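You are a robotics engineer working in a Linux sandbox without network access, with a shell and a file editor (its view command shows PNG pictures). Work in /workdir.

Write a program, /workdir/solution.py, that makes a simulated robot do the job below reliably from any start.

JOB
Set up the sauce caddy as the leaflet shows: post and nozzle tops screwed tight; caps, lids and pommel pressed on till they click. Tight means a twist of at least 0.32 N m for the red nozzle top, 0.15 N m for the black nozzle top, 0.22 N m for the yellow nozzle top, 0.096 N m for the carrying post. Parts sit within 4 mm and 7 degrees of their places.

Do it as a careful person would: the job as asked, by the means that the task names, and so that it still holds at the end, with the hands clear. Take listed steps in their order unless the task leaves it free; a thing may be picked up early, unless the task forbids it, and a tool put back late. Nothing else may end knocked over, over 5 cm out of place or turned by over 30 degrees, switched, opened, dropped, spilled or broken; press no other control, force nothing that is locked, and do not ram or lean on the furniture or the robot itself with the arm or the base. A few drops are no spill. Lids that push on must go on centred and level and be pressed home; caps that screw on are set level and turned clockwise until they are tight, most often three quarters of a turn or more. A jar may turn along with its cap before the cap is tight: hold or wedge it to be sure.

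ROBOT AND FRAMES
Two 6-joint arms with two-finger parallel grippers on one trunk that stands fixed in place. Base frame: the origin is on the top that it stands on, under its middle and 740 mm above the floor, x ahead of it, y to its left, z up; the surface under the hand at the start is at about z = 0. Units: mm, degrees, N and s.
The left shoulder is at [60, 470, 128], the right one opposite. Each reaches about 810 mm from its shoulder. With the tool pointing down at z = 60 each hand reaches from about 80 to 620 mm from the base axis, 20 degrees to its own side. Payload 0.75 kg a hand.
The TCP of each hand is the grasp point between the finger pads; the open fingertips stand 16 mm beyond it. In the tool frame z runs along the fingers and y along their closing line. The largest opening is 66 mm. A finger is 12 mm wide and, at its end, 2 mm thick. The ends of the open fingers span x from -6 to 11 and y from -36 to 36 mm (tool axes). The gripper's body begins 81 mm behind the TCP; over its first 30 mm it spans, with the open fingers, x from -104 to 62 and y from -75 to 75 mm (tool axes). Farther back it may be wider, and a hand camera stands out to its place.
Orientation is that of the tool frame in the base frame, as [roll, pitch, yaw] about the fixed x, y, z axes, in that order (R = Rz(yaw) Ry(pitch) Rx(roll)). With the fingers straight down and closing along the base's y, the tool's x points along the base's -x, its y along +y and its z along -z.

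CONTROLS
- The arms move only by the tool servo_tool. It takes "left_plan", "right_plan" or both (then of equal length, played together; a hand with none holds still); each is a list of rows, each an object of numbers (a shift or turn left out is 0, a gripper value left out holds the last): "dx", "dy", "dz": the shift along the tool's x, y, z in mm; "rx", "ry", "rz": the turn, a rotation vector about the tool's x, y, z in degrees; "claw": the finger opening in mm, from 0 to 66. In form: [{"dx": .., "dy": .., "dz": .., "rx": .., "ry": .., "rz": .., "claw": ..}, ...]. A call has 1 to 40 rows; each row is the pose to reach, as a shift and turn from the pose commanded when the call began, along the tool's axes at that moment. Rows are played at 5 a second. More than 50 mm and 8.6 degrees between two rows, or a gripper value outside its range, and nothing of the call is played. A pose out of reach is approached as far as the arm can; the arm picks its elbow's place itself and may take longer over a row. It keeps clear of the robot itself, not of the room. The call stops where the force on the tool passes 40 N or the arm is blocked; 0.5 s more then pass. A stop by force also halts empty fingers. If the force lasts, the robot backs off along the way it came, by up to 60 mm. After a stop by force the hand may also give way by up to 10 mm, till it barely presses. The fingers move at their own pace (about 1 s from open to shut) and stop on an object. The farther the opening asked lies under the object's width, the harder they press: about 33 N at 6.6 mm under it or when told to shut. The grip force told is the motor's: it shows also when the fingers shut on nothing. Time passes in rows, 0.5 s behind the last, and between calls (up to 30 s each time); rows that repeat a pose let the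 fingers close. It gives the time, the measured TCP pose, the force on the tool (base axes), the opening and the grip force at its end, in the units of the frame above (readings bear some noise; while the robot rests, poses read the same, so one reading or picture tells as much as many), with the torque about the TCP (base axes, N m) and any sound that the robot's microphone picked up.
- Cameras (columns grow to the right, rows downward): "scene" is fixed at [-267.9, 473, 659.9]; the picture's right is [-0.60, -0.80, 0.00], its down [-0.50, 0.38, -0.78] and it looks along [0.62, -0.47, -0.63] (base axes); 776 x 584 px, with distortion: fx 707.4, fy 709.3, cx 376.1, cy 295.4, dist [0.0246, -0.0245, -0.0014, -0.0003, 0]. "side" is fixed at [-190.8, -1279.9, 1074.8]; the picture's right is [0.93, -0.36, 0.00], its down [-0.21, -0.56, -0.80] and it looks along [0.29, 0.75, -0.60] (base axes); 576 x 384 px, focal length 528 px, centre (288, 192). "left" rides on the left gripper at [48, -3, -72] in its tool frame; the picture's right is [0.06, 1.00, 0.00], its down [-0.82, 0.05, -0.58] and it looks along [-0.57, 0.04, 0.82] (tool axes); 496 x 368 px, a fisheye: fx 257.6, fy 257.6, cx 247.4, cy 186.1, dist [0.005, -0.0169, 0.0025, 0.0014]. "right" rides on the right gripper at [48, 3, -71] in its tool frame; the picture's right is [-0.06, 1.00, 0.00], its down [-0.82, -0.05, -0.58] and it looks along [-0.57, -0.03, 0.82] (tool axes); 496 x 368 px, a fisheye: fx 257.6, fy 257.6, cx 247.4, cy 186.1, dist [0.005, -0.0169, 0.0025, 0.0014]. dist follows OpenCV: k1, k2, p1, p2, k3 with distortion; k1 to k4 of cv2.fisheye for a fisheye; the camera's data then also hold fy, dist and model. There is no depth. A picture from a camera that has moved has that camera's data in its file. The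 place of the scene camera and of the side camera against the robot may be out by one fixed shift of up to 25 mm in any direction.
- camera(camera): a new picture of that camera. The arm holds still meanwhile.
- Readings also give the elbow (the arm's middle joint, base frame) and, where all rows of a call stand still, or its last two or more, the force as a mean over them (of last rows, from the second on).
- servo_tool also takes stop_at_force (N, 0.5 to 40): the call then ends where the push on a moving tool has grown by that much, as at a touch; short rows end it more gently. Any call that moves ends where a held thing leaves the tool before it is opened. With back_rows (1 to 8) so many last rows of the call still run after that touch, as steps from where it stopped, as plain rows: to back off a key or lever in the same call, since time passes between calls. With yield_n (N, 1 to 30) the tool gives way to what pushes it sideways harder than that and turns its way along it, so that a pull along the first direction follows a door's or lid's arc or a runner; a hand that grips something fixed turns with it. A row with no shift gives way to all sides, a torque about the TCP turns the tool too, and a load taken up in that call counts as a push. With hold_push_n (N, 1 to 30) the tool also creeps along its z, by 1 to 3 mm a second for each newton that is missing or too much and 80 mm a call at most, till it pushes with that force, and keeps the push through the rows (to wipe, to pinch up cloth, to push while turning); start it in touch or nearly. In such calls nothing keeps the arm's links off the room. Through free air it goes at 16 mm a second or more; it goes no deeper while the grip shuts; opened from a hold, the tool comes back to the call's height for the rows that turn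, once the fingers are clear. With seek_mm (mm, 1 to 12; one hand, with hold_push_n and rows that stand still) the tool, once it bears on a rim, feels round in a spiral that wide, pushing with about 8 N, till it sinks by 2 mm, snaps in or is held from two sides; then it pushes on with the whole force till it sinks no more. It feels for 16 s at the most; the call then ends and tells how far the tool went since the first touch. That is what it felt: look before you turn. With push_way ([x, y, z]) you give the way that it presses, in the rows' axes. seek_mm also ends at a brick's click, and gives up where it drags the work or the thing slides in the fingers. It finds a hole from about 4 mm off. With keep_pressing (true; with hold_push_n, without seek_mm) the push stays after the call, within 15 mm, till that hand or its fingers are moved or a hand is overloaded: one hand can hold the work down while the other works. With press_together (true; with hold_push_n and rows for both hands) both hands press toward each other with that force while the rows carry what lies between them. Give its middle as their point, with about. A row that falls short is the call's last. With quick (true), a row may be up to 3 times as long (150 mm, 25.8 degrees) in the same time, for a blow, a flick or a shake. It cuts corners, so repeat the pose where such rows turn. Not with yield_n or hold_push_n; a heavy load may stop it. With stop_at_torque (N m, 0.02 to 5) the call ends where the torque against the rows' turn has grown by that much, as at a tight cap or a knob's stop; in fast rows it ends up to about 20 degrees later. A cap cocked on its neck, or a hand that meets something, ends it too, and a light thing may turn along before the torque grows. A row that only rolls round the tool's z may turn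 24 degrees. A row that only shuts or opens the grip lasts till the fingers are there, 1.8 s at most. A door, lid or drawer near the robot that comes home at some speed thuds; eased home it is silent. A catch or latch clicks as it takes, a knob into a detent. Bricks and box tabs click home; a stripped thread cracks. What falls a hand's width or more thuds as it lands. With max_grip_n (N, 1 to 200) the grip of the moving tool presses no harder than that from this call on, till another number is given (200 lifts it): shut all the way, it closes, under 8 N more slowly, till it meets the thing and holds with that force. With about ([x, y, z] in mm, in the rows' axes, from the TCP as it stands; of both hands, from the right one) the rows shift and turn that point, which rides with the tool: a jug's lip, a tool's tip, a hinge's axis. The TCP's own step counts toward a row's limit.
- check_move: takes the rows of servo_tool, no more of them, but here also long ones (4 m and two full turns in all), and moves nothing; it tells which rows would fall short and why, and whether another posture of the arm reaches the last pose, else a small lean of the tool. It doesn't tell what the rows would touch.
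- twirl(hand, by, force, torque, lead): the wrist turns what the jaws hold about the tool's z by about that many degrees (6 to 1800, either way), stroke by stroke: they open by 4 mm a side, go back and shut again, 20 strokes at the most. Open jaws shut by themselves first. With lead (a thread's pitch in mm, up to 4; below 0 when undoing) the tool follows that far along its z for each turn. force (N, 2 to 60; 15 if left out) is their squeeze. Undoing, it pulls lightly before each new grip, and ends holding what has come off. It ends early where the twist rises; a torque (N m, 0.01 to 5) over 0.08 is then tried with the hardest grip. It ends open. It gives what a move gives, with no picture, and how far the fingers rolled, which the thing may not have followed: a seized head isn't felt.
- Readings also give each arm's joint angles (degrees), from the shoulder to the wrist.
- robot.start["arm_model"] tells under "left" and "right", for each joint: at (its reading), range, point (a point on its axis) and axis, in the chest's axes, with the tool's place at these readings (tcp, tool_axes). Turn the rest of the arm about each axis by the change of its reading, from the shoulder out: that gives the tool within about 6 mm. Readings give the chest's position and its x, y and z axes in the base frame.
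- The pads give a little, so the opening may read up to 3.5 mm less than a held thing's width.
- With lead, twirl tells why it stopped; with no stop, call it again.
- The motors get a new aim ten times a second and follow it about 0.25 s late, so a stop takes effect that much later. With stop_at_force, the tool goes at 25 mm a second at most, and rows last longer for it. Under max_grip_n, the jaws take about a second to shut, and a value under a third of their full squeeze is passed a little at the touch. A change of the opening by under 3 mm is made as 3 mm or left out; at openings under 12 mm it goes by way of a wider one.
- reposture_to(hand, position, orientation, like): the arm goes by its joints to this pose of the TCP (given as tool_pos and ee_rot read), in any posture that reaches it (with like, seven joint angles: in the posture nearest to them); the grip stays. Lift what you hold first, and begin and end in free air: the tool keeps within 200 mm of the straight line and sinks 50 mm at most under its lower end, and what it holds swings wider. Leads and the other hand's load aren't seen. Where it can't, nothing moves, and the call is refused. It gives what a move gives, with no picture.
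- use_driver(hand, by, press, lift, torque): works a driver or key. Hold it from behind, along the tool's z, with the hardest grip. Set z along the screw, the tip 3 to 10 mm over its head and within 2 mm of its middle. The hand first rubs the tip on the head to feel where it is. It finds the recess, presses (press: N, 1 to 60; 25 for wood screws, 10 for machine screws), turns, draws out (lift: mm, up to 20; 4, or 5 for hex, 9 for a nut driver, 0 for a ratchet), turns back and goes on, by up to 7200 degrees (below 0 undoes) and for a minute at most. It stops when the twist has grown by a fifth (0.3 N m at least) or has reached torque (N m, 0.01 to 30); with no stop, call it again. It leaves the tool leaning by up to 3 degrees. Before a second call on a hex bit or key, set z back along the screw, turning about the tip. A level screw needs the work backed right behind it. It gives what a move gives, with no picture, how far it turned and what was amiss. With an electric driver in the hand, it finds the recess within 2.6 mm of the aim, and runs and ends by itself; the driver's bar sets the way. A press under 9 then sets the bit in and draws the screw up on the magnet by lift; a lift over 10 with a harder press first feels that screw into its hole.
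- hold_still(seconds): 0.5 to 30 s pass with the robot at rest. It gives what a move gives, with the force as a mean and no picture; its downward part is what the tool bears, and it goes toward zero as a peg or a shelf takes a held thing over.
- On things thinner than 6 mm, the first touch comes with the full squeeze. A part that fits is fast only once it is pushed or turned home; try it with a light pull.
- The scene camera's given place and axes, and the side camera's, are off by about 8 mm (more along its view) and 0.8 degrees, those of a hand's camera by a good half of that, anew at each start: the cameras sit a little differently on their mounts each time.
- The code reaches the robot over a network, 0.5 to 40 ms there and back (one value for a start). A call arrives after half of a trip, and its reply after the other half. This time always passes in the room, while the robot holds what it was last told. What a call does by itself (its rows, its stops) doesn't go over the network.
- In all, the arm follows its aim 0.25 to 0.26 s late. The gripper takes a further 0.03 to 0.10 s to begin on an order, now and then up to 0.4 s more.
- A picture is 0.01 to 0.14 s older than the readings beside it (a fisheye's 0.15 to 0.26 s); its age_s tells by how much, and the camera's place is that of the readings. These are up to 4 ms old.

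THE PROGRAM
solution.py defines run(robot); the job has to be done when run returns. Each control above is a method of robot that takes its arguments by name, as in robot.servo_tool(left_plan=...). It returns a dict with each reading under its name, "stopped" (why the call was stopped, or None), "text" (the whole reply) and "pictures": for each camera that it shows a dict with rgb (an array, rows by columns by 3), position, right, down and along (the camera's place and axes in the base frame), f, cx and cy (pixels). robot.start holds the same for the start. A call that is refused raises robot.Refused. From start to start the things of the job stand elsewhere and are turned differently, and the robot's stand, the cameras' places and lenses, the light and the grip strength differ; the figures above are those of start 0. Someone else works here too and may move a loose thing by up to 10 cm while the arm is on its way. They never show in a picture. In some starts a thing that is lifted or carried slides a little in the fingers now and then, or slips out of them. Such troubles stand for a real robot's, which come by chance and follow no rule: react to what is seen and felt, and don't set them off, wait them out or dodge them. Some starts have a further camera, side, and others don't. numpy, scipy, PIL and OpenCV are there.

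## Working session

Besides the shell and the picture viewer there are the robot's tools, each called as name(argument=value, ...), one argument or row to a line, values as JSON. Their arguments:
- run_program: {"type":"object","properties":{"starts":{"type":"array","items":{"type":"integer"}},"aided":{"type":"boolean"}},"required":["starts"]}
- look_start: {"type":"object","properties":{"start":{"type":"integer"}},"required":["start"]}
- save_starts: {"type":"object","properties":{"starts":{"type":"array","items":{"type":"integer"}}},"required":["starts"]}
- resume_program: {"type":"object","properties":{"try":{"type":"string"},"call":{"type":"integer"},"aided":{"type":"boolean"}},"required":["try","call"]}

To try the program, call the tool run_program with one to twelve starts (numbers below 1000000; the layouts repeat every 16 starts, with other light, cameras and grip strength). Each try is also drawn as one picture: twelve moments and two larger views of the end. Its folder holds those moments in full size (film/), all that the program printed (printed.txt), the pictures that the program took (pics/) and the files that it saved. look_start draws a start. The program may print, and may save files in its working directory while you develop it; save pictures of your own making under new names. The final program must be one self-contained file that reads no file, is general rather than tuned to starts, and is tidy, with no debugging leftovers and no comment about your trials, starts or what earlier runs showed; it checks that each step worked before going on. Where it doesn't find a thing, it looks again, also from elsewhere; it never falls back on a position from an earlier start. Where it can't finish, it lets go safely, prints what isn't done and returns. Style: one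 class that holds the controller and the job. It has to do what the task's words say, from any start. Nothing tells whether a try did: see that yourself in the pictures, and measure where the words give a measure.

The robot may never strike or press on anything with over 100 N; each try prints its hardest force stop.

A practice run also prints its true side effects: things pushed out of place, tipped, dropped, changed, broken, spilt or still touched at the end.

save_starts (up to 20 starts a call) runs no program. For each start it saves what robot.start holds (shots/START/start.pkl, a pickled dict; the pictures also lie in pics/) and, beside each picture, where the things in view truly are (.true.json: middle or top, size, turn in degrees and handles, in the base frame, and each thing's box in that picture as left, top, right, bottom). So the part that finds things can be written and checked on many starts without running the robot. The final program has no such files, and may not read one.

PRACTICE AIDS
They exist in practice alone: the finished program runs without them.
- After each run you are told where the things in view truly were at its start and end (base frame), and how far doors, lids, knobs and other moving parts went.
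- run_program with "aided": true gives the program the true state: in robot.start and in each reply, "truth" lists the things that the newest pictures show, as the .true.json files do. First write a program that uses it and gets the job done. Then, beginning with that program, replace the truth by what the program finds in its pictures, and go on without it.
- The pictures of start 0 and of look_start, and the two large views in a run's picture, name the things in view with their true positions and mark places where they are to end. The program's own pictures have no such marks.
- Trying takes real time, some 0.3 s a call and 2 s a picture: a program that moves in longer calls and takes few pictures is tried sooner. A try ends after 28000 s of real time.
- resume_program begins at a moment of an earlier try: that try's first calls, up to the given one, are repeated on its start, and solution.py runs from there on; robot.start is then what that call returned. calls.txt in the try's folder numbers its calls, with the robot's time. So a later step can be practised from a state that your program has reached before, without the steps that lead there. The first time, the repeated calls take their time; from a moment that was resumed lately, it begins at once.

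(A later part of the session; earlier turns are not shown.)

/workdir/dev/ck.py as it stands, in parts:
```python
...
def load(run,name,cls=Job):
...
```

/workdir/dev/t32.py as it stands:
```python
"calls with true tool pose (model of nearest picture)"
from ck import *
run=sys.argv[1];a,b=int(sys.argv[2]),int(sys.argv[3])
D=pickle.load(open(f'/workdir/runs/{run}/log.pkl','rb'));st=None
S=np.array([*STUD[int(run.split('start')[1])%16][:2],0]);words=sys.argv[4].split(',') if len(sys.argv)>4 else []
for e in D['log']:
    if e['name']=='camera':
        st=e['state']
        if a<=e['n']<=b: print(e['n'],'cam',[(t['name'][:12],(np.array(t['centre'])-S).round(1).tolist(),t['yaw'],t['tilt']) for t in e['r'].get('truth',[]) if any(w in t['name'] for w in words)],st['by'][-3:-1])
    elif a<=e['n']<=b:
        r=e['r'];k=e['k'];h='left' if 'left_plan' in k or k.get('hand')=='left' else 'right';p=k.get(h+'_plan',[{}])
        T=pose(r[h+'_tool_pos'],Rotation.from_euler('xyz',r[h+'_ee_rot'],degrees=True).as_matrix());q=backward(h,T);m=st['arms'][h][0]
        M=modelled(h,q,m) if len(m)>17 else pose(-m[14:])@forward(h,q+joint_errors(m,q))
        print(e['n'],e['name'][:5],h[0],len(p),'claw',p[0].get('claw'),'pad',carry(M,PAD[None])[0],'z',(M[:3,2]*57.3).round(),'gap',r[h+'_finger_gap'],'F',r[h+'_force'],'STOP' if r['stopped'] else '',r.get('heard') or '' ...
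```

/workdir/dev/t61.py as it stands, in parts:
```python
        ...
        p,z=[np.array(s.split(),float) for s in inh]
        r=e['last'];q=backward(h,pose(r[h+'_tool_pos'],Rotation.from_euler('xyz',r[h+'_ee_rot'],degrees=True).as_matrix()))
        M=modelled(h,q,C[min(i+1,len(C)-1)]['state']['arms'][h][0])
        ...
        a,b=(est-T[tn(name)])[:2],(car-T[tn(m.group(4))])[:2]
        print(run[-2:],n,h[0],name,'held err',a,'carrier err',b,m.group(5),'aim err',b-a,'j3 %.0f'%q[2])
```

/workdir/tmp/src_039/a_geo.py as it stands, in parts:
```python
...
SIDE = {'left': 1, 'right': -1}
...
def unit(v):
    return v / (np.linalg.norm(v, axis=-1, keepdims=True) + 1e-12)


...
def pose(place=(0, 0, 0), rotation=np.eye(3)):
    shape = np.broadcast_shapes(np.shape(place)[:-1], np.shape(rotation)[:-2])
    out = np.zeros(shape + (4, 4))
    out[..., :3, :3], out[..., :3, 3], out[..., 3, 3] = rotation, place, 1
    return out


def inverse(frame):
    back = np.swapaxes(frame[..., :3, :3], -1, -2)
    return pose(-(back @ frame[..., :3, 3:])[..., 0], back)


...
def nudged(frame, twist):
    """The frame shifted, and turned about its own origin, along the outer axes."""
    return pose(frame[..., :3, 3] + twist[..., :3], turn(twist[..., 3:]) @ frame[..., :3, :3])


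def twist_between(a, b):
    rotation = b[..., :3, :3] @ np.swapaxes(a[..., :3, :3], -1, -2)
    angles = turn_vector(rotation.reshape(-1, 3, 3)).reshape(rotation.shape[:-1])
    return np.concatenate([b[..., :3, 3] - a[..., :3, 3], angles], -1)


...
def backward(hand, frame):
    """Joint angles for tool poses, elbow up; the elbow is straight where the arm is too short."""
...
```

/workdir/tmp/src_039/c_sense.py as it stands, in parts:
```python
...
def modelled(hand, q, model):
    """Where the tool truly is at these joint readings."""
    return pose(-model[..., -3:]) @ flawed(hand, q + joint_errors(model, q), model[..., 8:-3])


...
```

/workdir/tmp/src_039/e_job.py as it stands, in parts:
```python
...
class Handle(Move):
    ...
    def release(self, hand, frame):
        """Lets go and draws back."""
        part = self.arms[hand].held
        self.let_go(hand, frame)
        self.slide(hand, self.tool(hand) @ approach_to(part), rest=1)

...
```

View /workdir/tmp/a.png

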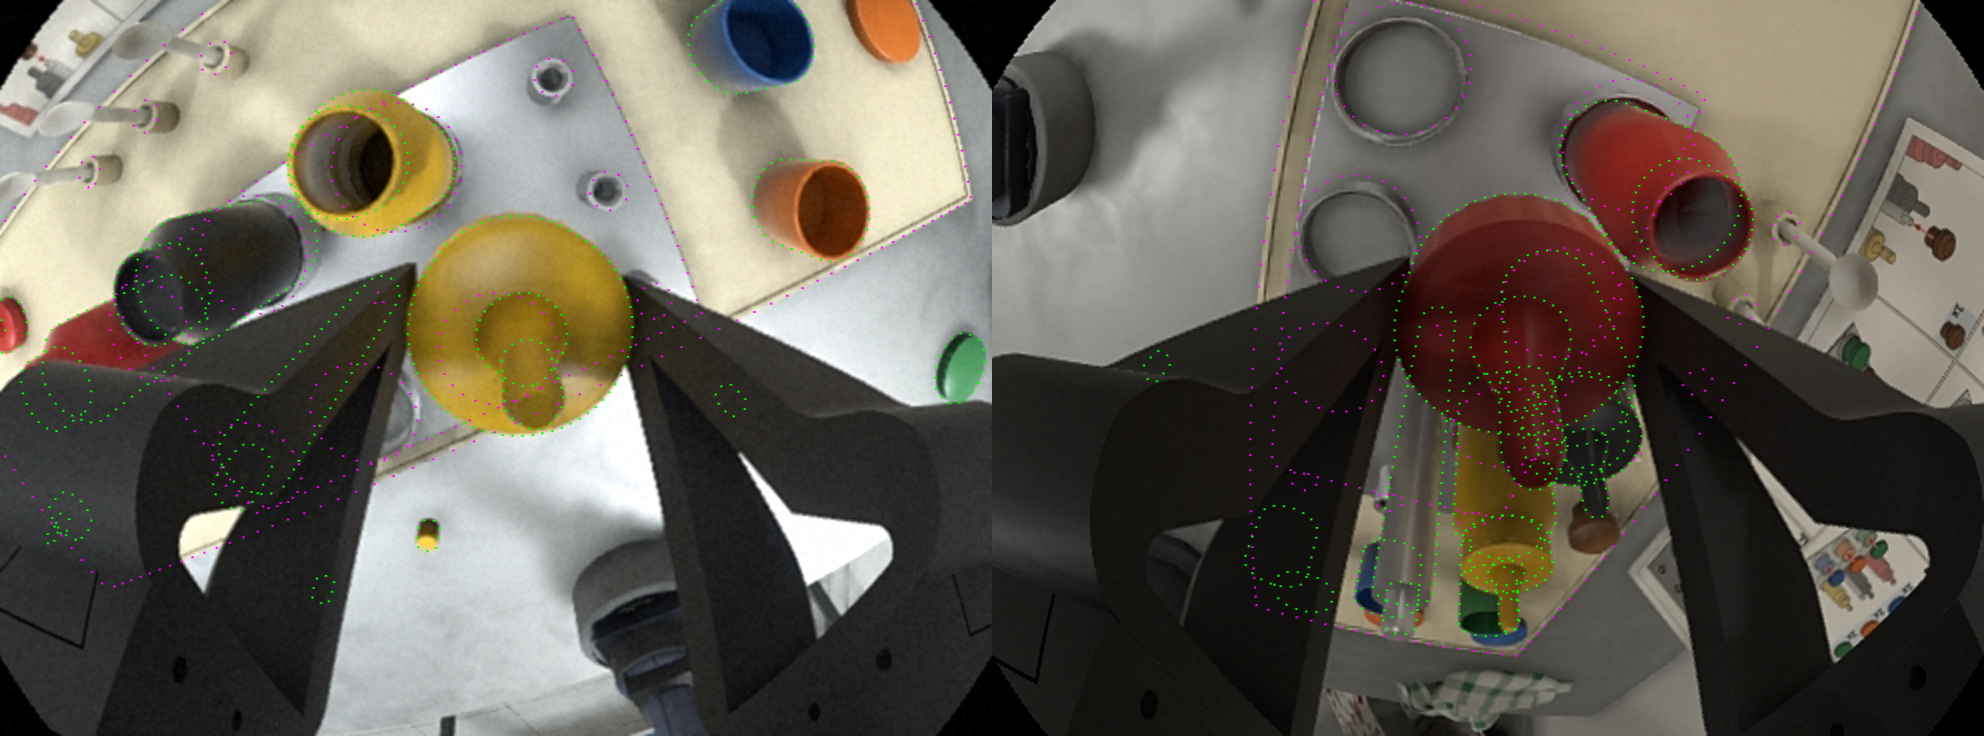

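```bash
cd /workdir/dev; python - <<'E'
s=open('t61.py').read()
s=s.replace("r=e['last'];q=backward(h,pose(r[h+'_tool_pos'],Rotation.from_euler('xyz',r[h+'_ee_rot'],degrees=True).as_matrix()))",
"sh=e['r']['pictures'][h];cam=pose(sh['position'],Rotation.from_matrix(np.array([sh['right'],sh['down'],sh['along']]).T).as_matrix());q=backward(h,cam@inverse(c.arms[h].told_mount));r=e['last'];mv=(cam@inverse(c.arms[h].told_mount))[:3,3]-r[h+'_tool_pos']")
s=s.replace("'j3 %.0f'%q[2])","'j3 %.0f'%q[2],'moved',mv,'age',sh.get('age_s'))")
open('t61.py','w').write(s)
E
python t61.py nozzle 039_start27 039_start30 039_start24 039_start17 039_start31| cut -c1-170; python t32.py 039_start27 264 290 | cut -c1-150
```

```text
27 267 l yellow nozzle held err [ 0.4 -0. ] carrier err [-0.1  0. ] 0.73 aim err [-0.5  0. ] j3 53 moved [-0.4 -3.  -0.2] age 0.187
27 289 l yellow nozzle held err [-0.6  0.5] carrier err [-0.2  0. ] 0.72 aim err [ 0.4 -0.5] j3 52 moved [-0.2 -2.7 -0.1] age 0.198
27 309 l yellow nozzle held err [-0.1  0.6] carrier err [-0.2  0.4] 0.75 aim err [-0.1 -0.2] j3 53 moved [-0.2 -2.9 -0. ] age 0.179
27 334 l yellow nozzle held err [-0.4  0.8] carrier err [-0.1  0.5] 0.75 aim err [ 0.3 -0.3] j3 54 moved [-0.3 -2.9 -0. ] age 0.18
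27 353 l yellow nozzle held err [-0.7  0.7] carrier err [0.5 0.5] 0.75 aim err [ 1.2 -0.2] j3 53 moved [-0.  -2.9 -0.2] age 0.184
27 391 l yellow nozzle held err [-0.1  0.5] carrier err [-0.2  0.3] 0.72 aim err [-0.1 -0.2] j3 50 moved [ 0.2 -2.8 -0.1] age 0.187
27 414 l yellow nozzle held err [-0.1  0.2] carrier err [0.1 0.3] 0.75 aim err [0.2 0.1] j3 49 moved [ 0.1 -3.  -0.1] age 0.206
27 432 l yellow nozzle held err [-0.   0.6] carrier err [0.4 0.2] 0.77 aim err [ 0.4 -0.4] j3 50 moved [ 0.1 -2.9 -0.1] age 0.203
27 451 l yellow nozzle held err [0.  0.6] carrier err [0.  0.6] 0.70 aim err [-0. -0.] j3 77 moved [ 0.3 -2.7 -0.1] age 0.2
27 465 l yellow nozzle held err [0.3 0.4] carrier err [0.  0.3] 0.72 aim err [-0.3 -0.1] j3 50 moved [ 0.2 -2.9 -0.1] age 0.174
27 506 r yellow nozzle held err [0.4 0.9] carrier err [1.  0.4] 0.74 aim err [ 0.6 -0.5] j3 52 moved [ 0.4 -0.8 -0.2] age 0.19
27 564 l black nozzle held err [-0.1  0.5] carrier err [-0.7  2.3] 0.48 aim err [-0.6  1.8] j3 69 moved [-0.1  0.2  0.1] age 0.189
27 579 l black nozzle held err [-0.4  0.5] carrier err [-0.4 -0.4] 0.60 aim err [ 0.  -0.9] j3 69 moved [-0.4 -0.2 -0.1] age 0.204
27 640 l red nozzle held err [-0.3  0.4] carrier err [-0.3  0. ] 0.74 aim err [-0.  -0.4] j3 101 moved [ 1.3 -2.2 -0.3] age 0.202
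27 659 l red nozzle held err [0.2 0.1] carrier err [0.  0.7] 0.74 aim err [-0.2  0.6] j3 100 moved [ 1.5 -2.2  0. ] age 0.179
30 342 l yellow nozzle held err [0.3 0.4] carrier err [0.5 0.7] 0.74 aim err [0.2 0.3] j3 79 moved [ 0.1 -2.3  0.2] age 0.252
30 358 l yellow nozzle held err [0.7 0.8] carrier err [-0.5  2.2] 0.78 aim err [-1.2  1.4] j3 81 moved [ 0.2 -2.3  0.2] age 0.23
30 431 l black nozzle held err [-0.5  0. ] carrier err [-2.   3.2] 0.54 aim err [-1.5  3.2] j3 72 moved [-0.7 -0.1 -0.3] age 0.252
30 449 l black nozzle held err [-0.3  0.9] carrier err [-1.3  3.7] 0.61 aim err [-1.   2.8] j3 72 moved [-0.8  0.2 -0.6] age 0.242
30 463 l black nozzle held err [0.5 0.9] carrier err [0.  1.1] 0.63 aim err [-0.5  0.2] j3 73 moved [-0.5 -0.1 -0.4] age 0.232
30 527 l red nozzle held err [0.6 1.1] carrier err [0.6 0.7] 0.69 aim err [-0.  -0.4] j3 56 moved [ 0.2 -0.3 -0.4] age 0.233
24 309 r yellow nozzle held err [-0.3  0.1] carrier err [0.  0.5] 0.65 aim err [0.3 0.4] j3 74 moved [-0.1  0.2  0.3] age 0.227
24 362 l black nozzle held err [-0.1  0.3] carrier err [0.8 0. ] 0.74 aim err [ 0.9 -0.3] j3 90 moved [-1.1 -0.7 -0.1] age 0.158
24 423 l red nozzle held err [ 0.6 -0.2] carrier err [0.2 0.2] 0.70 aim err [-0.4  0.4] j3 56 moved [ 0.2 -0.1  0.2] age 0.17
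24 438 l red nozzle held err [-0.3 -0.3] carrier err [0.1 0. ] 0.71 aim err [0.4 0.3] j3 55 moved [ 0.4 -0.2  0.2] age 0.183
24 453 l red nozzle held err [ 0.6 -0.3] carrier err [0.2 0.1] 0.71 aim err [-0.4  0.4] j3 55 moved [ 0.4 -0.4  0.2] age 0.172
17 263 l yellow nozzle held err [-0.3  0.3] carrier err [ 0.  -0.9] 0.75 aim err [ 0.3 -1.2] j3 68 moved [-1.   0.7 -0.6] age 0.226
17 326 l black nozzle held err [-0.2  0.8] carrier err [ 0.3 -0.1] 0.88 aim err [ 0.5 -0.9] j3 52 moved [-0.5  0.5 -0.3] age 0.203
17 391 l red nozzle held err [0.7 0.4] carrier err [ 0.  -0.5] 0.76 aim err [-0.7 -0.9] j3 49 moved [ 0.2  0.3 -0. ] age 0.224
31 273 l yellow nozzle held err [ 1.1 -0.3] carrier err [ 0.9 -0.1] 0.71 aim err [-0.2  0.2] j3 75 moved [0.5 1.6 0.2] age 0.23
31 338 l black nozzle held err [0.6 0.4] carrier err [1.  0.2] 0.71 aim err [ 0.4 -0.2] j3 73 moved [ 0.1 -0.1  0.3] age 0.235
31 396 l red nozzle held err [0.7 0.3] carrier err [0.4 0.4] 0.71 aim err [-0.3  0.1] j3 94 moved [-0.6  1.2  0.3] age 0.233
264 servo l 2 claw 0.0 pad [ 40.7 273.8  18.5] z [ 12.  -0. -56.] gap 39.0 F [-5.3, 3.1, 1.6]  
265 servo l 4 claw None pad [ 40.  274.5  47.8] z [ 12.  -0. -56.] gap 39.0 F [0.1, 0.3, -8.1]  
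266 servo l 19 claw None pad [  2.8 -63.7 176.8] z [ 11.  -6. -56.] gap 39.0 F [-7.0, 17.8, -5.0]  
267 cam [] ['size_up', 'look']
268 servo l 2 claw None pad [ 54.  -37.1 155.5] z [ 11.  -6. -56.] gap 39.0 F [11.2, -19.7, 3.3]  
269 servo l 2 claw None pad [ 48.4 -42.2 145.2] z [ 10.  -6. -56.] gap 39.0 F [0.9, -0.9, 4.8]  
270 servo l 1 claw None pad [ 49.8 -40.7 141. ] z [ 10.  -5. -56.] gap 39.0 F [-7.6, 16.1, -4.4]  
271 servo l 1 claw None pad [ 52.4 -41.8 143.1] z [ 11.  -6. -56.] gap 39.0 F [10.0, -20.1, 2.8]  
272 servo l 1 claw None pad [ 50.2 -40.  143.3] z [ 10.  -6. -56.] gap 39.0 F [-1.0, 2.8, -6.9]  
273 servo l 1 claw None pad [ 51.2 -41.4 142.4] z [ 10.  -6. -56.] gap 39.0 F [-8.3, 16.0, -4.9]  
274 servo l 1 claw None pad [ 50.9 -40.9 141.8] z [ 10.  -6. -56.] gap 39.0 F [10.6, -19.7, 3.1]  
275 servo l 4 claw None pad [ 51.1 -40.8 137.8] z [ 11.  -7. -56.] gap 39.0 F [8.8, -16.7, 7.3]  
276 servo l 3 claw None pad [ 50.5 -39.2 149.8] z [ 10.  -6. -56.] gap 39.0 F [-8.4, 16.8, -6.0]  
277 servo l 1 claw None pad [ 49.6 -41.6 144.7] z [ 10.  -6. -56.] gap 39.0 F [2.4, -2.6, 4.7]  
278 servo l 1 claw None pad [ 49.7 -40.9 143.4] z [ 10.  -6. -56.] gap 39.0 F [7.6, -17.6, 1.9]  
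279 servo l 1 claw None pad [ 50.7 -39.6 141.7] z [ 11.  -6. -56.] gap 39.0 F [9.2, -17.1, 2.9]  
280 servo l 1 claw None pad [ 50.9 -39.8 143.9] z [ 10.  -6. -56.] gap 39.0 F [-3.1, 4.2, -7.2]  
281 servo l 4 claw None pad [ 53.2 -42.2 137.6] z [ 11.  -7. -56.] gap 39.0 F [4.5, -8.8, 15.2]  
282 servo l 3 claw None pad [ 51.3 -40.6 144. ] z [ 11.  -6. -56.] gap 39.0 F [-5.3, 13.0, -4.8]  
283 servo l 1 claw None pad [ 50.2 -39.8 146.2] z [ 10.  -6. -56.] gap 39.0 F [1.1, -0.5, 2.9]  
284 servo l 1 claw None pad [ 50.8 -42.1 145.3] z [ 11.  -6. -56.] gap 39.0 F [1.9, -1.6, 5.2]  
285 servo l 1 claw None pad [ 49.6 -40.9 143.3] z [ 10.  -6. -56.] gap 39.0 F [6.8, -11.7, 0.9]  
286 servo l 4 claw None pad [ 52.1 -42.3 137.9] z [ 11.  -7. -56.] gap 39.0 F [3.5, -7.5, 15.8]  
287 servo l 3 claw None pad [ 49.8 -41.2 146.3] z [ 10.  -6. -56.] gap 39.0 F [-7.5, 14.8, -5.1]  
288 servo l 3 claw None pad [  0.7 -67.5 175.2] z [ 11.  -6. -56.] gap 39.0 F [-1.1, 1.9, 1.4]  
289 cam [] ['size_up', 'look']
290 servo l 2 claw None pad [ 54.9 -39.2 156.2] z [ 11.  -7. -56.] gap 39.0 F [8.0, -15.1, 1.6]  
```

```bash
cd /workdir/dev; cat > t63.py <<'E'
"residual of camera fits vs movement between last reply and picture"
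from ck import *
R=[]
for run in sys.argv[1:]:
    D=pickle.load(open(f'/workdir/runs/{run}/log.pkl','rb'));c=load(run,'end');L={e['n']:e for e in D['log']}
    for e in D['log']:
        if e['name']!='camera': continue
        h=e['k']['camera'];a=c.arms[h];sh=e['r']['pictures'][h];cam=pose(sh['position'],Rotation.from_matrix(np.array([sh['right'],sh['down'],sh['along']]).T).as_matrix())
        T=cam@inverse(a.told_mount);q=backward(h,T);r=e['last'];mv=T[:3,3]-r[h+'_tool_pos']
        s=[s for s in a.sights if np.allclose(s[0],q,atol=1e-6)]
        if not s: continue
        M=modelled(h,q,a.model)@a.mount;err=twist_between(M,s[0][1]);W=s[0][2]
        p=L[e['n']-1]['k'].get(h+'_plan',[{}]*2);rest=sum(x==p[-1] or {k:v for k,v in x.items() if k!='claw'}==p[-1] for x in p)-1
        R.append((np.linalg.norm(mv),err[:3]@unit(mv+1e-9),err@W@err,e['r'].get('clock',np.nan)-r['clock'],sh['age_s'],rest,len(p),q[2]))
    if run==sys.argv[1]: print(e['r'].keys(),e['r']['text'])
R=np.array(R)
for lo,hi in((0,.3),(.3,.6),(.6,1),(1,1.5),(1.5,2),(2,3),(3,9)):
    m=(R[:,0]>=lo)&(R[:,0]<hi);print(lo,hi,m.sum(),'along %.2f +- %.2f'%(R[m,1].mean(),R[m,1].std()),'chi2 %.1f'%np.median(R[m,2]),'dt %.2f'%np.nanmean(R[m,3]),'j3 %.0f'%R[m,7].mean())
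for k in range(4):
    m=R[:,5]==k
    if m.any(): print('rest',k,m.sum(),np.percentile(R[m,0],[50,80,95]))
E
python t63.py 039_start27 039_start30 039_start17 039_start31 039_start20 039_start24
```

```text
dict_keys(['stopped', 'text', 'clock', 'left_tool_pos', 'left_ee_rot', 'left_force', 'left_moment', 'left_finger_gap', 'left_grip_force', 'left_joint angles', 'left_elbow', 'right_tool_pos', 'right_ee_rot', 'right_force', 'right_moment', 'right_finger_gap', 'right_grip_force', 'right_joint angles', 'right_elbow', "right joints allow a turn about the tool's z of", 'chest position', 'chest axes', 'truth', 'pictures']) clock: 1289.6
left_tool_pos: [231.8, 308.5, 293.8]
left_ee_rot: [178.0, 1.0, -178.3]
left_force: [-0.1, 0.0, 0.5]
left_moment: [-0.02, -0.03, 0.0]
left_finger_gap: 36.2
left_grip_force: 0.0
left_joint angles: [45.0, -21.5, 0.0, 99.1, -2.1, 103.2, 46.3]
left_elbow: [22.1, 507.9, 429.0]
right_tool_pos: [246.2, -297.4, 292.2]
right_ee_rot: [178.7, 3.3, 176.8]
right_force: [4.7, 5.8, 4.3]
right_moment: [0.19, -0.08, 0.04]
right_finger_gap: 60.2
right_grip_force: 0.1
right_joint angles: [44.0, -20.8, 0.0, 98.9, -1.5, 98.8, 46.8]
right_elbow: [23.0, -504.9, 430.1]
right joints allow a turn about the tool's z of: [120.0, -220.0]
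chest position: [0.1, 0.1, 128.1]
chest axes: [[1.0, 0.0, 0.0], [0.0, 1.0, 0.0], [0.0, 0.0, 1.0]]
0 0.3 66 along -0.03 +- 0.64 chi2 2.2 dt nan j3 90
0.3 0.6 154 along -0.06 +- 0.66 chi2 3.1 dt nan j3 90
0.6 1 239 along -0.02 +- 0.74 chi2 3.1 dt nan j3 88
1 1.5 280 along 0.01 +- 0.59 chi2 2.2 dt nan j3 88
1.5 2 140 along -0.08 +- 0.60 chi2 2.7 dt nan j3 87
2 3 133 along -0.05 +- 0.59 chi2 2.3 dt nan j3 98
3 9 3 along -0.14 +- 0.51 chi2 2.2 dt nan j3 84
rest 0 783 [1.1 1.7 2.5]
rest 1 232 [1.1 1.7 2.3]/workdir/dev/t63.py:18: RuntimeWarning: Mean of empty slice
  m=(R[:,0]>=lo)&(R[:,0]<hi);print(lo,hi,m.sum(),'along %.2f +- %.2f'%(R[m,1].mean(),R[m,1].std()),'chi2 %.1f'%np.median(R[m,2]),'dt %.2f'%np.nanmean(R[m,3]),'j3 %.0f'%R[m,7].mean())
```

```bash
cd /workdir/dev; cat > t64.py <<'E'
from ck import *
rd=lambda r,h:pose(r[h+'_tool_pos'],Rotation.from_euler('xyz',r[h+'_ee_rot'],degrees=True).as_matrix())
for run in sys.argv[1:]:
    D=pickle.load(open(f'/workdir/runs/{run}/log.pkl','rb'));c=load(run,'end')
    for h in SIDE:
        A=[];B=[];dt=[];Q=[]
        for e in D['log']:
            if e['name']!='camera' or e['k']['camera']!=h: continue
            sh=e['r']['pictures'][h];cam=pose(sh['position'],Rotation.from_matrix(np.array([sh['right'],sh['down'],sh['along']]).T).as_matrix())
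            A.append(twist_between(np.eye(4),inverse(rd(e['r'],h))@cam@inverse(c.arms[h].told_mount)));B.append(twist_between(rd(e['last'],h),rd(e['r'],h)));dt.append(float(e['r']['text'].split('clock: ')[1].split()[0])-e['last']['clock'])
        A=np.array(A);B=np.array(B);np.set_printoptions(precision=2)
        print(run[-2:],h[0],'mount offset',A.mean(0),'sd',A.std(0)[:3],'moved pct',np.percentile(np.linalg.norm(B[:,:3],axis=1),[50,90,99]),'dt',np.percentile(dt,[10,50,90]))
E
python t64.py $(cd ../runs; ls -d 039_start*)
```

```text
Traceback (most recent call last):
  File "/workdir/dev/t64.py", line 10, in <module>
    A.append(twist_between(np.eye(4),inverse(rd(e['r'],h))@cam@inverse(c.arms[h].told_mount)));B.append(twist_between(rd(e['last'],h),rd(e['r'],h)));dt.append(float(e['r']['text'].split('clock: ')[1].split()[0])-e['last']['clock'])
                                             ~~^^^^^^^^^^
  File "/workdir/dev/t64.py", line 2, in <lambda>
    rd=lambda r,h:pose(r[h+'_tool_pos'],Rotation.from_euler('xyz',r[h+'_ee_rot'],degrees=True).as_matrix())
                       ~^^^^^^^^^^^^^^^
KeyError: 'left_tool_pos'
```

```bash
cd /workdir/dev; python - <<'E'
import pickle
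D=pickle.load(open('/workdir/runs/039_start27/log.pkl','rb'))
e=[e for e in D['log'] if e['n']==267][0]
print(e['r'].keys());print(e['r']['text'][:600]);print({k:v for k,v in e['r']['pictures']['left'].items() if k!='rgb'})
print(D['start'].keys());print({k:v for k,v in D['start']['pictures']['left'].items() if k!='rgb'}, D['start']['left_tool_pos'],D['start']['left_ee_rot'])
for e in D['log'][:6]: print(e['n'],e['name'],e['r'].get('clock'),e['r'].get('left_tool_pos'))
E
```

```text
dict_keys(['stopped', 'text', 'taken', 'truth', 'pictures'])
taken
{'position': array([306. , -34.1, 266.8]), 'right': array([-0.4279, -0.9037, -0.0182]), 'down': array([-0.8409,  0.3906,  0.3747]), 'along': array([-0.3315,  0.1756, -0.927 ]), 'f': 257.6, 'cx': 247.4, 'cy': 186.1, 'fy': 257.6, 'dist': array([ 0.005 , -0.0169,  0.0025,  0.0014]), 'model': 'fisheye', 'age_s': 0.187}
dict_keys(['stopped', 'text', 'clock', 'left_tool_pos', 'left_ee_rot', 'left_force', 'left_moment', 'left_finger_gap', 'left_grip_force', 'left_joint angles', 'left_elbow', 'right_tool_pos', 'right_ee_rot', 'right_force', 'right_moment', 'right_finger_gap', 'right_grip_force', 'right_joint angles', 'right_elbow', 'chest position', 'chest axes', 'truth', 'pictures', 'arm_model'])
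{'position': array([272.5, 266.1, 364.5]), 'right': array([-0.0593,  0.9981,  0.0103]), 'down': array([0.8236, 0.043 , 0.5656]), 'along': array([ 0.5641,  0.0421, -0.8246]), 'f': 257.6, 'cx': 247.4, 'cy': 186.1, 'fy': 257.6, 'dist': array([ 0.005 , -0.0169,  0.0025,  0.0014]), 'model': 'fisheye', 'age_s': 0.186} [318.8, 270.9, 291.9] [179.4, -0.7, 179.9]
1 reposture_to 0.8 [319.6, 270.7, 291.1]
2 servo_tool 1.9 [225.9, 271.9, 293.1]
3 reposture_to 2.6 [225.5, 272.1, 292.6]
4 servo_tool 3.6 [225.7, 272.3, 292.4]
5 servo_tool 4.9 [227.5, 200.1, 329.8]
6 camera None None
```

```bash
cd /workdir/dev; cat > t64.py <<'E'
from ck import *
rd=lambda r,h:pose(r[h+'_tool_pos'],Rotation.from_euler('xyz',r[h+'_ee_rot'],degrees=True).as_matrix())
cm=lambda sh:pose(sh['position'],Rotation.from_matrix(np.array([sh['right'],sh['down'],sh['along']]).T).as_matrix())
np.set_printoptions(precision=2)
for run in sys.argv[1:]:
    D=pickle.load(open(f'/workdir/runs/{run}/log.pkl','rb'));c=load(run,'end')
    for h in SIDE:
        told=inverse(rd(D['start'],h))@cm(D['start']['pictures'][h]);B=[]
        for e in D['log']:
            if e['name']!='camera' or e['k']['camera']!=h: continue
            B.append(twist_between(np.eye(4),inverse(rd(e['last'],h))@cm(e['r']['pictures'][h])@inverse(told)))
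        B=np.array(B)
        print(run[-2:],h[0],'told',told[:3,3],'error of used mount',twist_between(np.eye(4),c.arms[h].told_mount@inverse(told)),'moved mean',B.mean(0)[:3],'pct',np.percentile(np.linalg.norm(B[:,:3],axis=1),[50,90,99]))
E
python t64.py $(cd ../runs; ls -d 039_start*)
```

```text
17 l told [ 48.42  -2.49 -71.92] error of used mount [-0.13 -0.16 -0.12  0.02  0.07 -0.05] moved mean [-0.66 -0.6   0.05] pct [1.15 1.66 2.04]
17 r told [ 47.71   3.3  -71.72] error of used mount [ 0.25 -0.   -0.27  0.05 -0.07  0.01] moved mean [-0.51 -0.35 -0.13] pct [0.86 1.25 1.41]
18 l told [ 47.34  -2.17 -71.94] error of used mount [-0.01  0.07 -0.11  0.09 -0.01  0.04] moved mean [ 0.36 -0.47 -0.  ] pct [0.81 1.49 1.77]
18 r told [ 46.86   2.86 -72.07] error of used mount [ 0.3   0.22  0.16  0.04  0.06 -0.02] moved mean [ 0.25 -0.31  0.2 ] pct [0.58 1.08 1.39]
19 l told [ 48.44  -2.46 -71.94] error of used mount [ 0.06  0.02  0.07 -0.08  0.02 -0.01] moved mean [-0.43 -0.07 -0.13] pct [0.84 1.59 2.08]
19 r told [ 48.06   3.21 -71.89] error of used mount [ 0.    0.34 -0.33  0.03 -0.02 -0.01] moved mean [-0.72  0.16 -0.06] pct [0.97 1.41 1.68]
20 l told [ 47.34  -3.58 -72.16] error of used mount [ 0.37 -0.28 -0.21 -0.05 -0.07  0.  ] moved mean [-0.21  0.69  0.2 ] pct [1.21 1.85 2.07]
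20 r told [ 48.01   2.44 -71.92] error of used mount [-0.18  0.01 -0.19  0.04  0.02  0.  ] moved mean [-0.34  0.5  -0.14] pct [0.86 1.41 1.61]
21 l told [ 47.28  -4.14 -72.14] error of used mount [ 0.23  0.24  0.36 -0.   -0.09 -0.01] moved mean [-0.57  1.12  0.24] pct [1.57 2.38 2.88]
21 r told [ 47.92   2.41 -72.01] error of used mount [ 0.21 -0.11  0.03  0.01  0.06  0.  ] moved mean [-0.04  0.45 -0.14] pct [0.88 1.24 1.64]
24 l told [ 48.01  -3.81 -71.93] error of used mount [-0.3   0.1   0.05  0.06  0.02 -0.03] moved mean [-0.71  0.72  0.02] pct [1.16 1.85 2.08]
24 r told [ 48.21   2.65 -71.9 ] error of used mount [-0.21 -0.2   0.24  0.01  0.03  0.06] moved mean [-0.54  0.34 -0.08] pct [0.78 1.2  1.39]
26 l told [ 48.32  -2.93 -71.92] error of used mount [-0.    0.1   0.27  0.    0.04 -0.08] moved mean [-0.62 -0.1   0.05] pct [0.85 1.55 1.93]
26 r told [ 48.05   2.96 -72.35] error of used mount [-0.22  0.26  0.52 -0.01 -0.01  0.01] moved mean [-0.71  0.12  0.42] pct [1.   1.47 1.82]
27 l told [ 47.18  -4.13 -72.08] error of used mount [ 0.06 -0.2  -0.1   0.07 -0.    0.05] moved mean [-0.1   1.81  0.05] pct [2.3  2.76 2.82]
27 r told [ 48.09   1.83 -72.1 ] error of used mount [-0.19  0.05 -0.1   0.03 -0.   -0.  ] moved mean [-0.25  1.28 -0.15] pct [1.58 2.12 2.27]
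29 l told [ 47.02  -1.81 -72.12] error of used mount [ 0.11  0.17  0.01  0.08 -0.03 -0.03] moved mean [ 0.8  -0.66 -0.07] pct [1.42 2.34 2.78]
29 r told [ 46.68   3.29 -72.11] error of used mount [ 0.24  0.13  0.11 -0.03 -0.04 -0.08] moved mean [ 0.24 -0.52  0.09] pct [0.9  1.52 1.92]
30 l told [ 47.82  -4.01 -72.33] error of used mount [ 0.32  0.16 -0.13  0.02 -0.05 -0.04] moved mean [-0.59  0.84  0.41] pct [1.47 2.43 2.85]
30 r told [ 48.09   2.6  -71.9 ] error of used mount [-0.2   0.03 -0.42 -0.07 -0.01 -0.04] moved mean [-0.37  0.6  -0.28] pct [0.95 1.67 1.8 ]
31 l told [ 47.55  -2.1  -71.84] error of used mount [-0.14  0.2   0.04  0.01  0.   -0.06] moved mean [ 0.2  -0.49 -0.14] pct [0.78 1.5  1.8 ]
31 r told [ 47.31   3.24 -71.84] error of used mount [-0.34  0.14 -0.12 -0.01 -0.   -0.  ] moved mean [-0.06 -0.57  0.05] pct [0.87 1.12 1.2 ]
32 l told [ 48.45  -3.63 -71.94] error of used mount [ 0.05  0.16 -0.1  -0.02 -0.02  0.01] moved mean [-1.01  0.4  -0.06] pct [1.43 2.29 2.52]
32 r told [ 48.35   2.66 -72.14] error of used mount [-0.07  0.22  0.12 -0.02 -0.03  0.02] moved mean [-0.67  0.38 -0.02] pct [0.91 1.78 1.91]
```

```bash
cd /workdir/dev; cat > t65.py <<'E'
from ck import *
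from scipy.optimize import least_squares
rd=lambda r,h:pose(r[h+'_tool_pos'],Rotation.from_euler('xyz',r[h+'_ee_rot'],degrees=True).as_matrix())
cm=lambda sh:pose(sh['position'],Rotation.from_matrix(np.array([sh['right'],sh['down'],sh['along']]).T).as_matrix())
np.set_printoptions(precision=2)
for run in sys.argv[1:]:
    D=pickle.load(open(f'/workdir/runs/{run}/log.pkl','rb'))
    for h in SIDE:
        told=inverse(rd(D['start'],h))@cm(D['start']['pictures'][h]);E=[e for e in D['log'] if e['name']=='camera' and e['k']['camera']==h]
        T=np.array([rd(e['last'],h) for e in E]);C=np.array([cm(e['r']['pictures'][h]) for e in E])
        f=lambda x:twist_between(nudged(T,x[:6]+np.zeros((len(T),6)))@nudged(told,x[6:]),C)
        x=least_squares(lambda x:(f(x)*[1,1,1,3,3,3]).ravel(),np.zeros(12),loss='soft_l1',f_scale=.3).x;r=f(x)
        ch=np.array([e['last']['chest position'] for e in E])
        print(run[-2:],h[0],'shift',x[:6],'mount',nudged(told,x[6:])[:3,3],'res sd',r.std(0),'pct',np.percentile(np.linalg.norm(r[:,:3],axis=1),[50,90,99]),'chest',ch.mean(0))
E
python t65.py 039_start27 039_start21 039_start32 039_start29 039_start18 039_start30;  cat ../src/a_geo.py
```

```text
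27 l shift [ 0.14 -1.32  0.55 -0.07  0.01  0.06] mount [ 47.5   -2.81 -71.55] res sd [0.16 0.14 0.16 0.03 0.03 0.03] pct [0.23 0.38 0.55] chest [  0.1   0.1 128.1]
27 r shift [-0.42 -0.85  0.6  -0.06  0.02  0.05] mount [ 47.54   2.91 -71.46] res sd [0.15 0.15 0.16 0.03 0.03 0.03] pct [0.25 0.38 0.46] chest [  0.1   0.1 128.1]
21 l shift [-0.03 -1.21  0.33  0.02  0.06 -0.02] mount [ 47.46  -2.81 -71.68] res sd [0.16 0.18 0.18 0.04 0.03 0.04] pct [0.28 0.42 0.54] chest [  0.   0. 128.]
21 r shift [-0.5  -0.73  0.58  0.01  0.06  0.  ] mount [ 47.48   2.8  -71.45] res sd [0.17 0.16 0.18 0.03 0.03 0.03] pct [0.26 0.42 0.54] chest [  0.   0. 128.]
32 l shift [-0.92 -0.67  0.48  0.12  0.02 -0.05] mount [ 47.5   -2.9  -71.52] res sd [0.16 0.14 0.17 0.03 0.03 0.03] pct [0.24 0.38 0.55] chest [ -0.2   0.  128. ]
32 r shift [-0.9   0.02  0.56  0.12  0.01 -0.03] mount [ 47.51   2.81 -71.58] res sd [0.14 0.15 0.18 0.03 0.03 0.03] pct [0.24 0.4  0.54] chest [ -0.2   0.  128. ]
29 l shift [ 0.33  1.2   0.41  0.05  0.02 -0.03] mount [ 47.53  -2.85 -71.63] res sd [0.15 0.19 0.18 0.03 0.03 0.03] pct [0.29 0.44 0.46] chest [ -0.1   0.1 127.9]
29 r shift [ 0.67  0.59  0.47  0.04  0.02 -0.02] mount [ 47.5    2.87 -71.67] res sd [0.18 0.14 0.17 0.03 0.03 0.03] pct [0.26 0.39 0.47] chest [ -0.1   0.1 127.9]
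18 l shift [ 0.19  0.8   0.42  0.04  0.02 -0.01] mount [ 47.52  -2.82 -71.45] res sd [0.15 0.15 0.19 0.03 0.03 0.04] pct [0.25 0.41 0.53] chest [  0.1  -0.1 127.9]
18 r shift [ 0.39  0.44  0.3   0.02  0.03 -0.02] mount [ 47.51   2.8  -71.64] res sd [0.16 0.15 0.18 0.03 0.03 0.03] pct [0.26 0.4  0.47] chest [  0.1  -0.1 127.9]
30 l shift [-0.51 -1.11  0.53 -0.01 -0.    0.05] mount [ 47.49  -2.81 -71.52] res sd [0.15 0.17 0.15 0.03 0.03 0.03] pct [0.25 0.38 0.51] chest [ -0.3   0.2 128.1]
30 r shift [-0.74 -0.46  0.59 -0.02  0.    0.07] mount [ 47.52   2.9  -71.47] res sd [0.18 0.15 0.16 0.03 0.03 0.04] pct [0.26 0.42 0.5 ] chest [ -0.3   0.2 128.1]
"""Sets up the sauce caddy: post, bottles, nozzle tops, tip caps, pots, lids, spoons, pommel.

Lengths are in mm and angles in degrees. Places are given in the caddy's frame: its origin lies
on the table under the stud, and its axes are those of the base.
"""
import contextlib
import itertools
from types import SimpleNamespace

import cv2
import numpy as np
from scipy.sparse.csgraph import dijkstra
from scipy.spatial.transform import Rotation

SIDE = {'left': 1, 'right': -1}
OTHER = {'left': 'right', 'right': 'left'}
EX, EY, EZ = np.eye(3)
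DOWN = np.diag([-1.0, 1.0, -1.0])
JOINT_LOW = np.array([-120, -95, 17, -150, 12, -170])
JOINT_HIGH = np.array([120, 66, 165, 150, 121, 170])
LINKS = np.array([0 * EZ, 0 * EZ, (59.55, 0, 300), 300 * EZ, 0 * EZ, 0 * EZ, 200 * EZ])
OPEN = 66.0


# ---------------------------------------------------------------- poses and arms

def unit(v):
    return v / (np.linalg.norm(v, axis=-1, keepdims=True) + 1e-12)


def turn(vector):
    """Rotation matrices of rotation vectors."""
    v = np.radians(np.asarray(vector, float))
    angle = np.linalg.norm(v, axis=-1)[..., None, None] / np.pi
    skew = np.cross(np.eye(3), v[..., None, :])
    return np.eye(3) + np.sinc(angle) * skew + np.sinc(angle / 2) ** 2 / 2 * skew @ skew


def about(axis, angle):
    return turn(np.asarray(angle, float)[..., None] * axis)


def turn_vector(rotation):
    return Rotation.from_matrix(rotation).as_rotvec(degrees=True)


def swing(a, b):
    """The least rotation that takes direction a to direction b."""
    normal = np.cross(a, b)
    size = np.linalg.norm(normal)
    return about(normal / size if size > 1e-9 else EX, np.degrees(np.arctan2(size, a @ b)))


def pose(place=(0, 0, 0), rotation=np.eye(3)):
    shape = np.broadcast_shapes(np.shape(place)[:-1], np.shape(rotation)[:-2])
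    out = np.zeros(shape + (4, 4))
    out[..., :3, :3], out[..., :3, 3], out[..., 3, 3] = rotation, place, 1
    return out


def inverse(frame):
    back = np.swapaxes(frame[..., :3, :3], -1, -2)
    return pose(-(back @ frame[..., :3, 3:])[..., 0], back)


def carry(frame, points):
    return points @ np.swapaxes(frame[..., :3, :3], -1, -2) + frame[..., None, :3, 3]


def nudged(frame, twist):
    """The frame shifted, and turned about its own origin, along the outer axes."""
    return pose(frame[..., :3, 3] + twist[..., :3], turn(twist[..., 3:]) @ frame[..., :3, :3])


def twist_between(a, b):
    rotation = b[..., :3, :3] @ np.swapaxes(a[..., :3, :3], -1, -2)
    angles = turn_vector(rotation.reshape(-1, 3, 3)).reshape(rotation.shape[:-1])
    return np.concatenate([b[..., :3, 3] - a[..., :3, 3], angles], -1)


def raised(frame, height):
    return pose(np.asarray(height, float)[..., None] * EZ) @ frame


def facing(yaw, lean=0.0):
    """A tool that points down, leans by lean toward yaw, and whose camera looks toward yaw."""
    return about(EZ, yaw) @ about(EY, -np.asarray(lean, float)) @ DOWN


def level_grid(radius, step):
    count = int(radius / step)
    return step * np.mgrid[-count:count + 1, -count:count + 1, 0:1].reshape(3, -1).T


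def level_distance(a, b):
    return np.linalg.norm((a - b)[..., :2], axis=-1)


def shoulder(hand):
    return np.array([60.0, 470.0 * SIDE[hand], 128.0])


def arm_points(hand, q):
    """Elbow, wrist and tool axes at the joint angles q."""
    s = -SIDE[hand]
    upper = about(EZ, s * q[..., 0]) @ about(EY, q[..., 1])
    fore = upper @ about(EY, q[..., 2])
    elbow = shoulder(hand) + upper @ LINKS[2]
    tool = fore @ about(EZ, s * q[..., 3]) @ about(EY, q[..., 4]) @ about(EZ, s * q[..., 5])
    return elbow, elbow + 300 * fore[..., 2], tool


def forward(hand, q):
    _, wrist, tool = arm_points(hand, q)
    return pose(wrist + 200 * tool[..., 2], tool)


def flawed(hand, q, flaws):
    """The tool's pose on an arm whose seven links are each shifted and tilted a little."""
    s, flaws = -SIDE[hand], flaws.reshape(flaws.shape[:-1] + (7, 6))
    links = pose(LINKS + flaws[..., :3], turn(flaws[..., 3:]))
    joints = pose(rotation=turn(q[..., None] * np.array([s * EZ, EY, EY, s * EZ, EY, s * EZ])))
    frame = pose(shoulder(hand)) @ links[..., 0, :, :]
    for k in range(6):
        frame = frame @ joints[..., k, :, :] @ links[..., k + 1, :, :]
    return frame


def backward(hand, frame):
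    """Joint angles for tool poses, elbow up; the elbow is straight where the arm is too short."""
    s, upper, kink = -SIDE[hand], np.hypot(59.55, 300), np.degrees(np.arctan2(59.55, 300))
    x, y, z = np.moveaxis(frame[..., :3, 3] - 200 * frame[..., :3, 2] - shoulder(hand), -1, 0)
    cosine = (x * x + y * y + z * z - upper ** 2 - 300 ** 2) / (600 * upper)
    bend = np.arccos(np.clip(cosine, -1, 1))
    waist = np.degrees(np.arctan2(y, x))
    lift = np.degrees(np.arctan2(np.hypot(x, y), z)
                      - np.arctan2(300 * np.sin(bend), upper + 300 * np.cos(bend)))
    bend = np.degrees(bend)
    w = np.swapaxes(about(EZ, waist) @ about(EY, lift + bend), -1, -2) @ frame[..., :3, :3]
    wrist = np.degrees([s * np.arctan2(w[..., 1, 2], w[..., 0, 2]),
                        np.arccos(np.clip(w[..., 2, 2], -1, 1)),
                        s * np.arctan2(w[..., 2, 1], -w[..., 2, 0])])
    return np.stack([s * waist, lift - kink, bend + kink, *wrist], -1)


def joint_room(q):
    """How far the tightest joint is from its limit; negative for a pose out of reach."""
    return np.minimum(q - JOINT_LOW, JOINT_HIGH - q).min(-1)
```

```bash
cd /workdir/dev; cat ed.py
python - <<'E'
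import pickle,glob,numpy as np
for d in sorted(glob.glob('/workdir/runs/03[89]_start*')):
    D=pickle.load(open(d+'/log.pkl','rb'));last={}
    for e in D['log']:
        if e['name']=='camera':
            for t in e['r'].get('truth',[]):
                if 'spoon' in t['name'] and abs(t['centre'][2]-66)<1.5: last[round(t['centre'][0]/27)]=(t['yaw'],t['tilt'])
    print(d[-11:],list(last.values()))
E
grep -c "cant 12.5" ../runs/03[89]_start*/out.txt | tr '\n' ' '; grep -h -A1 "cant 1" ../runs/039_start{17,18,19,20}/out.txt | grep -v "^--" | cut -c1-120
```

```text
def sub(p,a,b):
    s=open(p).read();assert s.count(a)>=1,(p,a);open(p,'w').write(s.replace(a,b))
def between(p,a,b,new):
    s=open(p).read();i=s.index(a);j=s.index(b,i) if b else len(s);open(p,'w').write(s[:i]+new+s[j:])
G,V,S,M,H,J=['/workdir/src/'+f for f in('a_geo.py','b_vision.py','c_sense.py','d_move.py','e_job.py','f_steps.py')]
038_start16 [(-90.0, 0), (-89.0, 0), (-89.0, 0)]
038_start22 [(-90.0, 0), (-88.0, 0), (-86.0, 0)]
038_start25 [(-89.0, 0), (-91.0, 0), (-85.0, 0)]
038_start28 [(-91.0, 0), (-89.0, 0), (-90.0, 0)]
039_start17 [(-90.0, 0), (-90.0, 0), (-86.0, 0)]
039_start18 [(-89.0, 0), (-89.0, 0), (-89.0, 0)]
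039_start19 [(-91.0, 0), (-91.0, 0), (-89.0, 0)]
039_start20 [(-88.0, 0), (-89.0, 0), (-89.0, 0)]
039_start21 [(-90.0, 0), (-89.0, 0), (-89.0, 0)]
039_start24 [(-88.0, 0), (-89.0, 0), (-89.0, 0)]
039_start26 [(-90.0, 0), (-79.0, 0), (-89.0, 0)]
039_start27 [(-88.0, 0), (-88.0, 0), (-92.0, 0)]
039_start29 [(-90.0, 0), (-90.0, 0), (-88.0, 0)]
039_start30 [(-89.0, 0), (-89.0, 0), (-88.0, 0)]
039_start31 [(-89.0, 0), (-88.0, 0), (-88.0, 0)]
039_start32 [(-88.0, 0), (-89.0, 0), (-89.0, 0)]
../runs/038_start16/out.txt:3 ../runs/038_start22/out.txt:3 ../runs/038_start25/out.txt:3 ../runs/038_start28/out.txt:3 ../runs/039_start17/out.txt:3 ../runs/039_start18/out.txt:3 ../runs/039_start19/out.txt:3 ../runs/039_start20/out.txt:3 ../runs/039_start21/out.txt:3 ../runs/039_start24/out.txt:3 ../runs/039_start26/out.txt:3 ../runs/039_start27/out.txt:3 ../runs/039_start29/out.txt:3 ../runs/039_start30/out.txt:3 ../runs/039_start31/out.txt:3 ../runs/039_start32/out.txt:2    cant 12.5 [ 0.3  0.9 -0.5] [-0.5 -0.9  0. ]
   twists [ 0. 31. 33. 39. 45.]
   cant 12.5 [-0.7  0.3  0.5] [ 0.7 -0.7  0. ]
   twists [ 0. 20. 25. 25. 46. 57.]
   cant 12.5 [ 0.8 -2.3 -1.7] [-0.5  0.9  0. ]
   twists [ 0. 27. 34. 48. 33. 50. 56. 56.]
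   cant 12.5 [ 0.8 -1.1 -0.7] [-0.5 -0.9  0. ]
   twists [ 0. 28. 41. 36.]
   cant 12.5 [-1.9  1.9  0.4] [ 0.7 -0.7  0. ]
   twists [ 0. 22. 27. 34. 68.]
   cant 12.5 [ 0.8 -1.8 -0.3] [-0.5  0.9  0. ]
   twists [ 0. 24. 43. 45. 47. 66. 62.]
   cant 12.5 [ 0.1 -1.   0.4] [-0.5 -0.9  0. ]
   twists [ 0. 16. 23. 33. 34. 36. 35.]
   cant 12.5 [-3.  -1.6  0.5] [ 0.7 -0.7  0. ]
   twists [ 0. 21. 27. 26. 60.]
   cant 12.5 [-2.4 -0.4  0.3] [-0.5  0.9  0. ]
   twists [ 0. 37. 39. 47. 46. 62. 65.]
   cant 12.5 [1.6 2.2 1. ] [-0.5 -0.9  0. ]
   twists [ 0. -8. -4.  8. 20. 24. 27. 38.]
   cant 14.5 [ 2.3 -0.4  0.5] [-0.5 -0.9  0. ]
   twists [ 0. 40. 50. 60.]
   cant 12.5 [ 1.3  3.  -1.9] [-0.5  0.9  0. ]
   twists [ 0. 35. 78. 57.]
   cant 12.5 [ 1.4 -0.6  1.3] [-0.5  0.9  0. ]
   twists [ 0. 26. 41. 48. 61. 68.]
```

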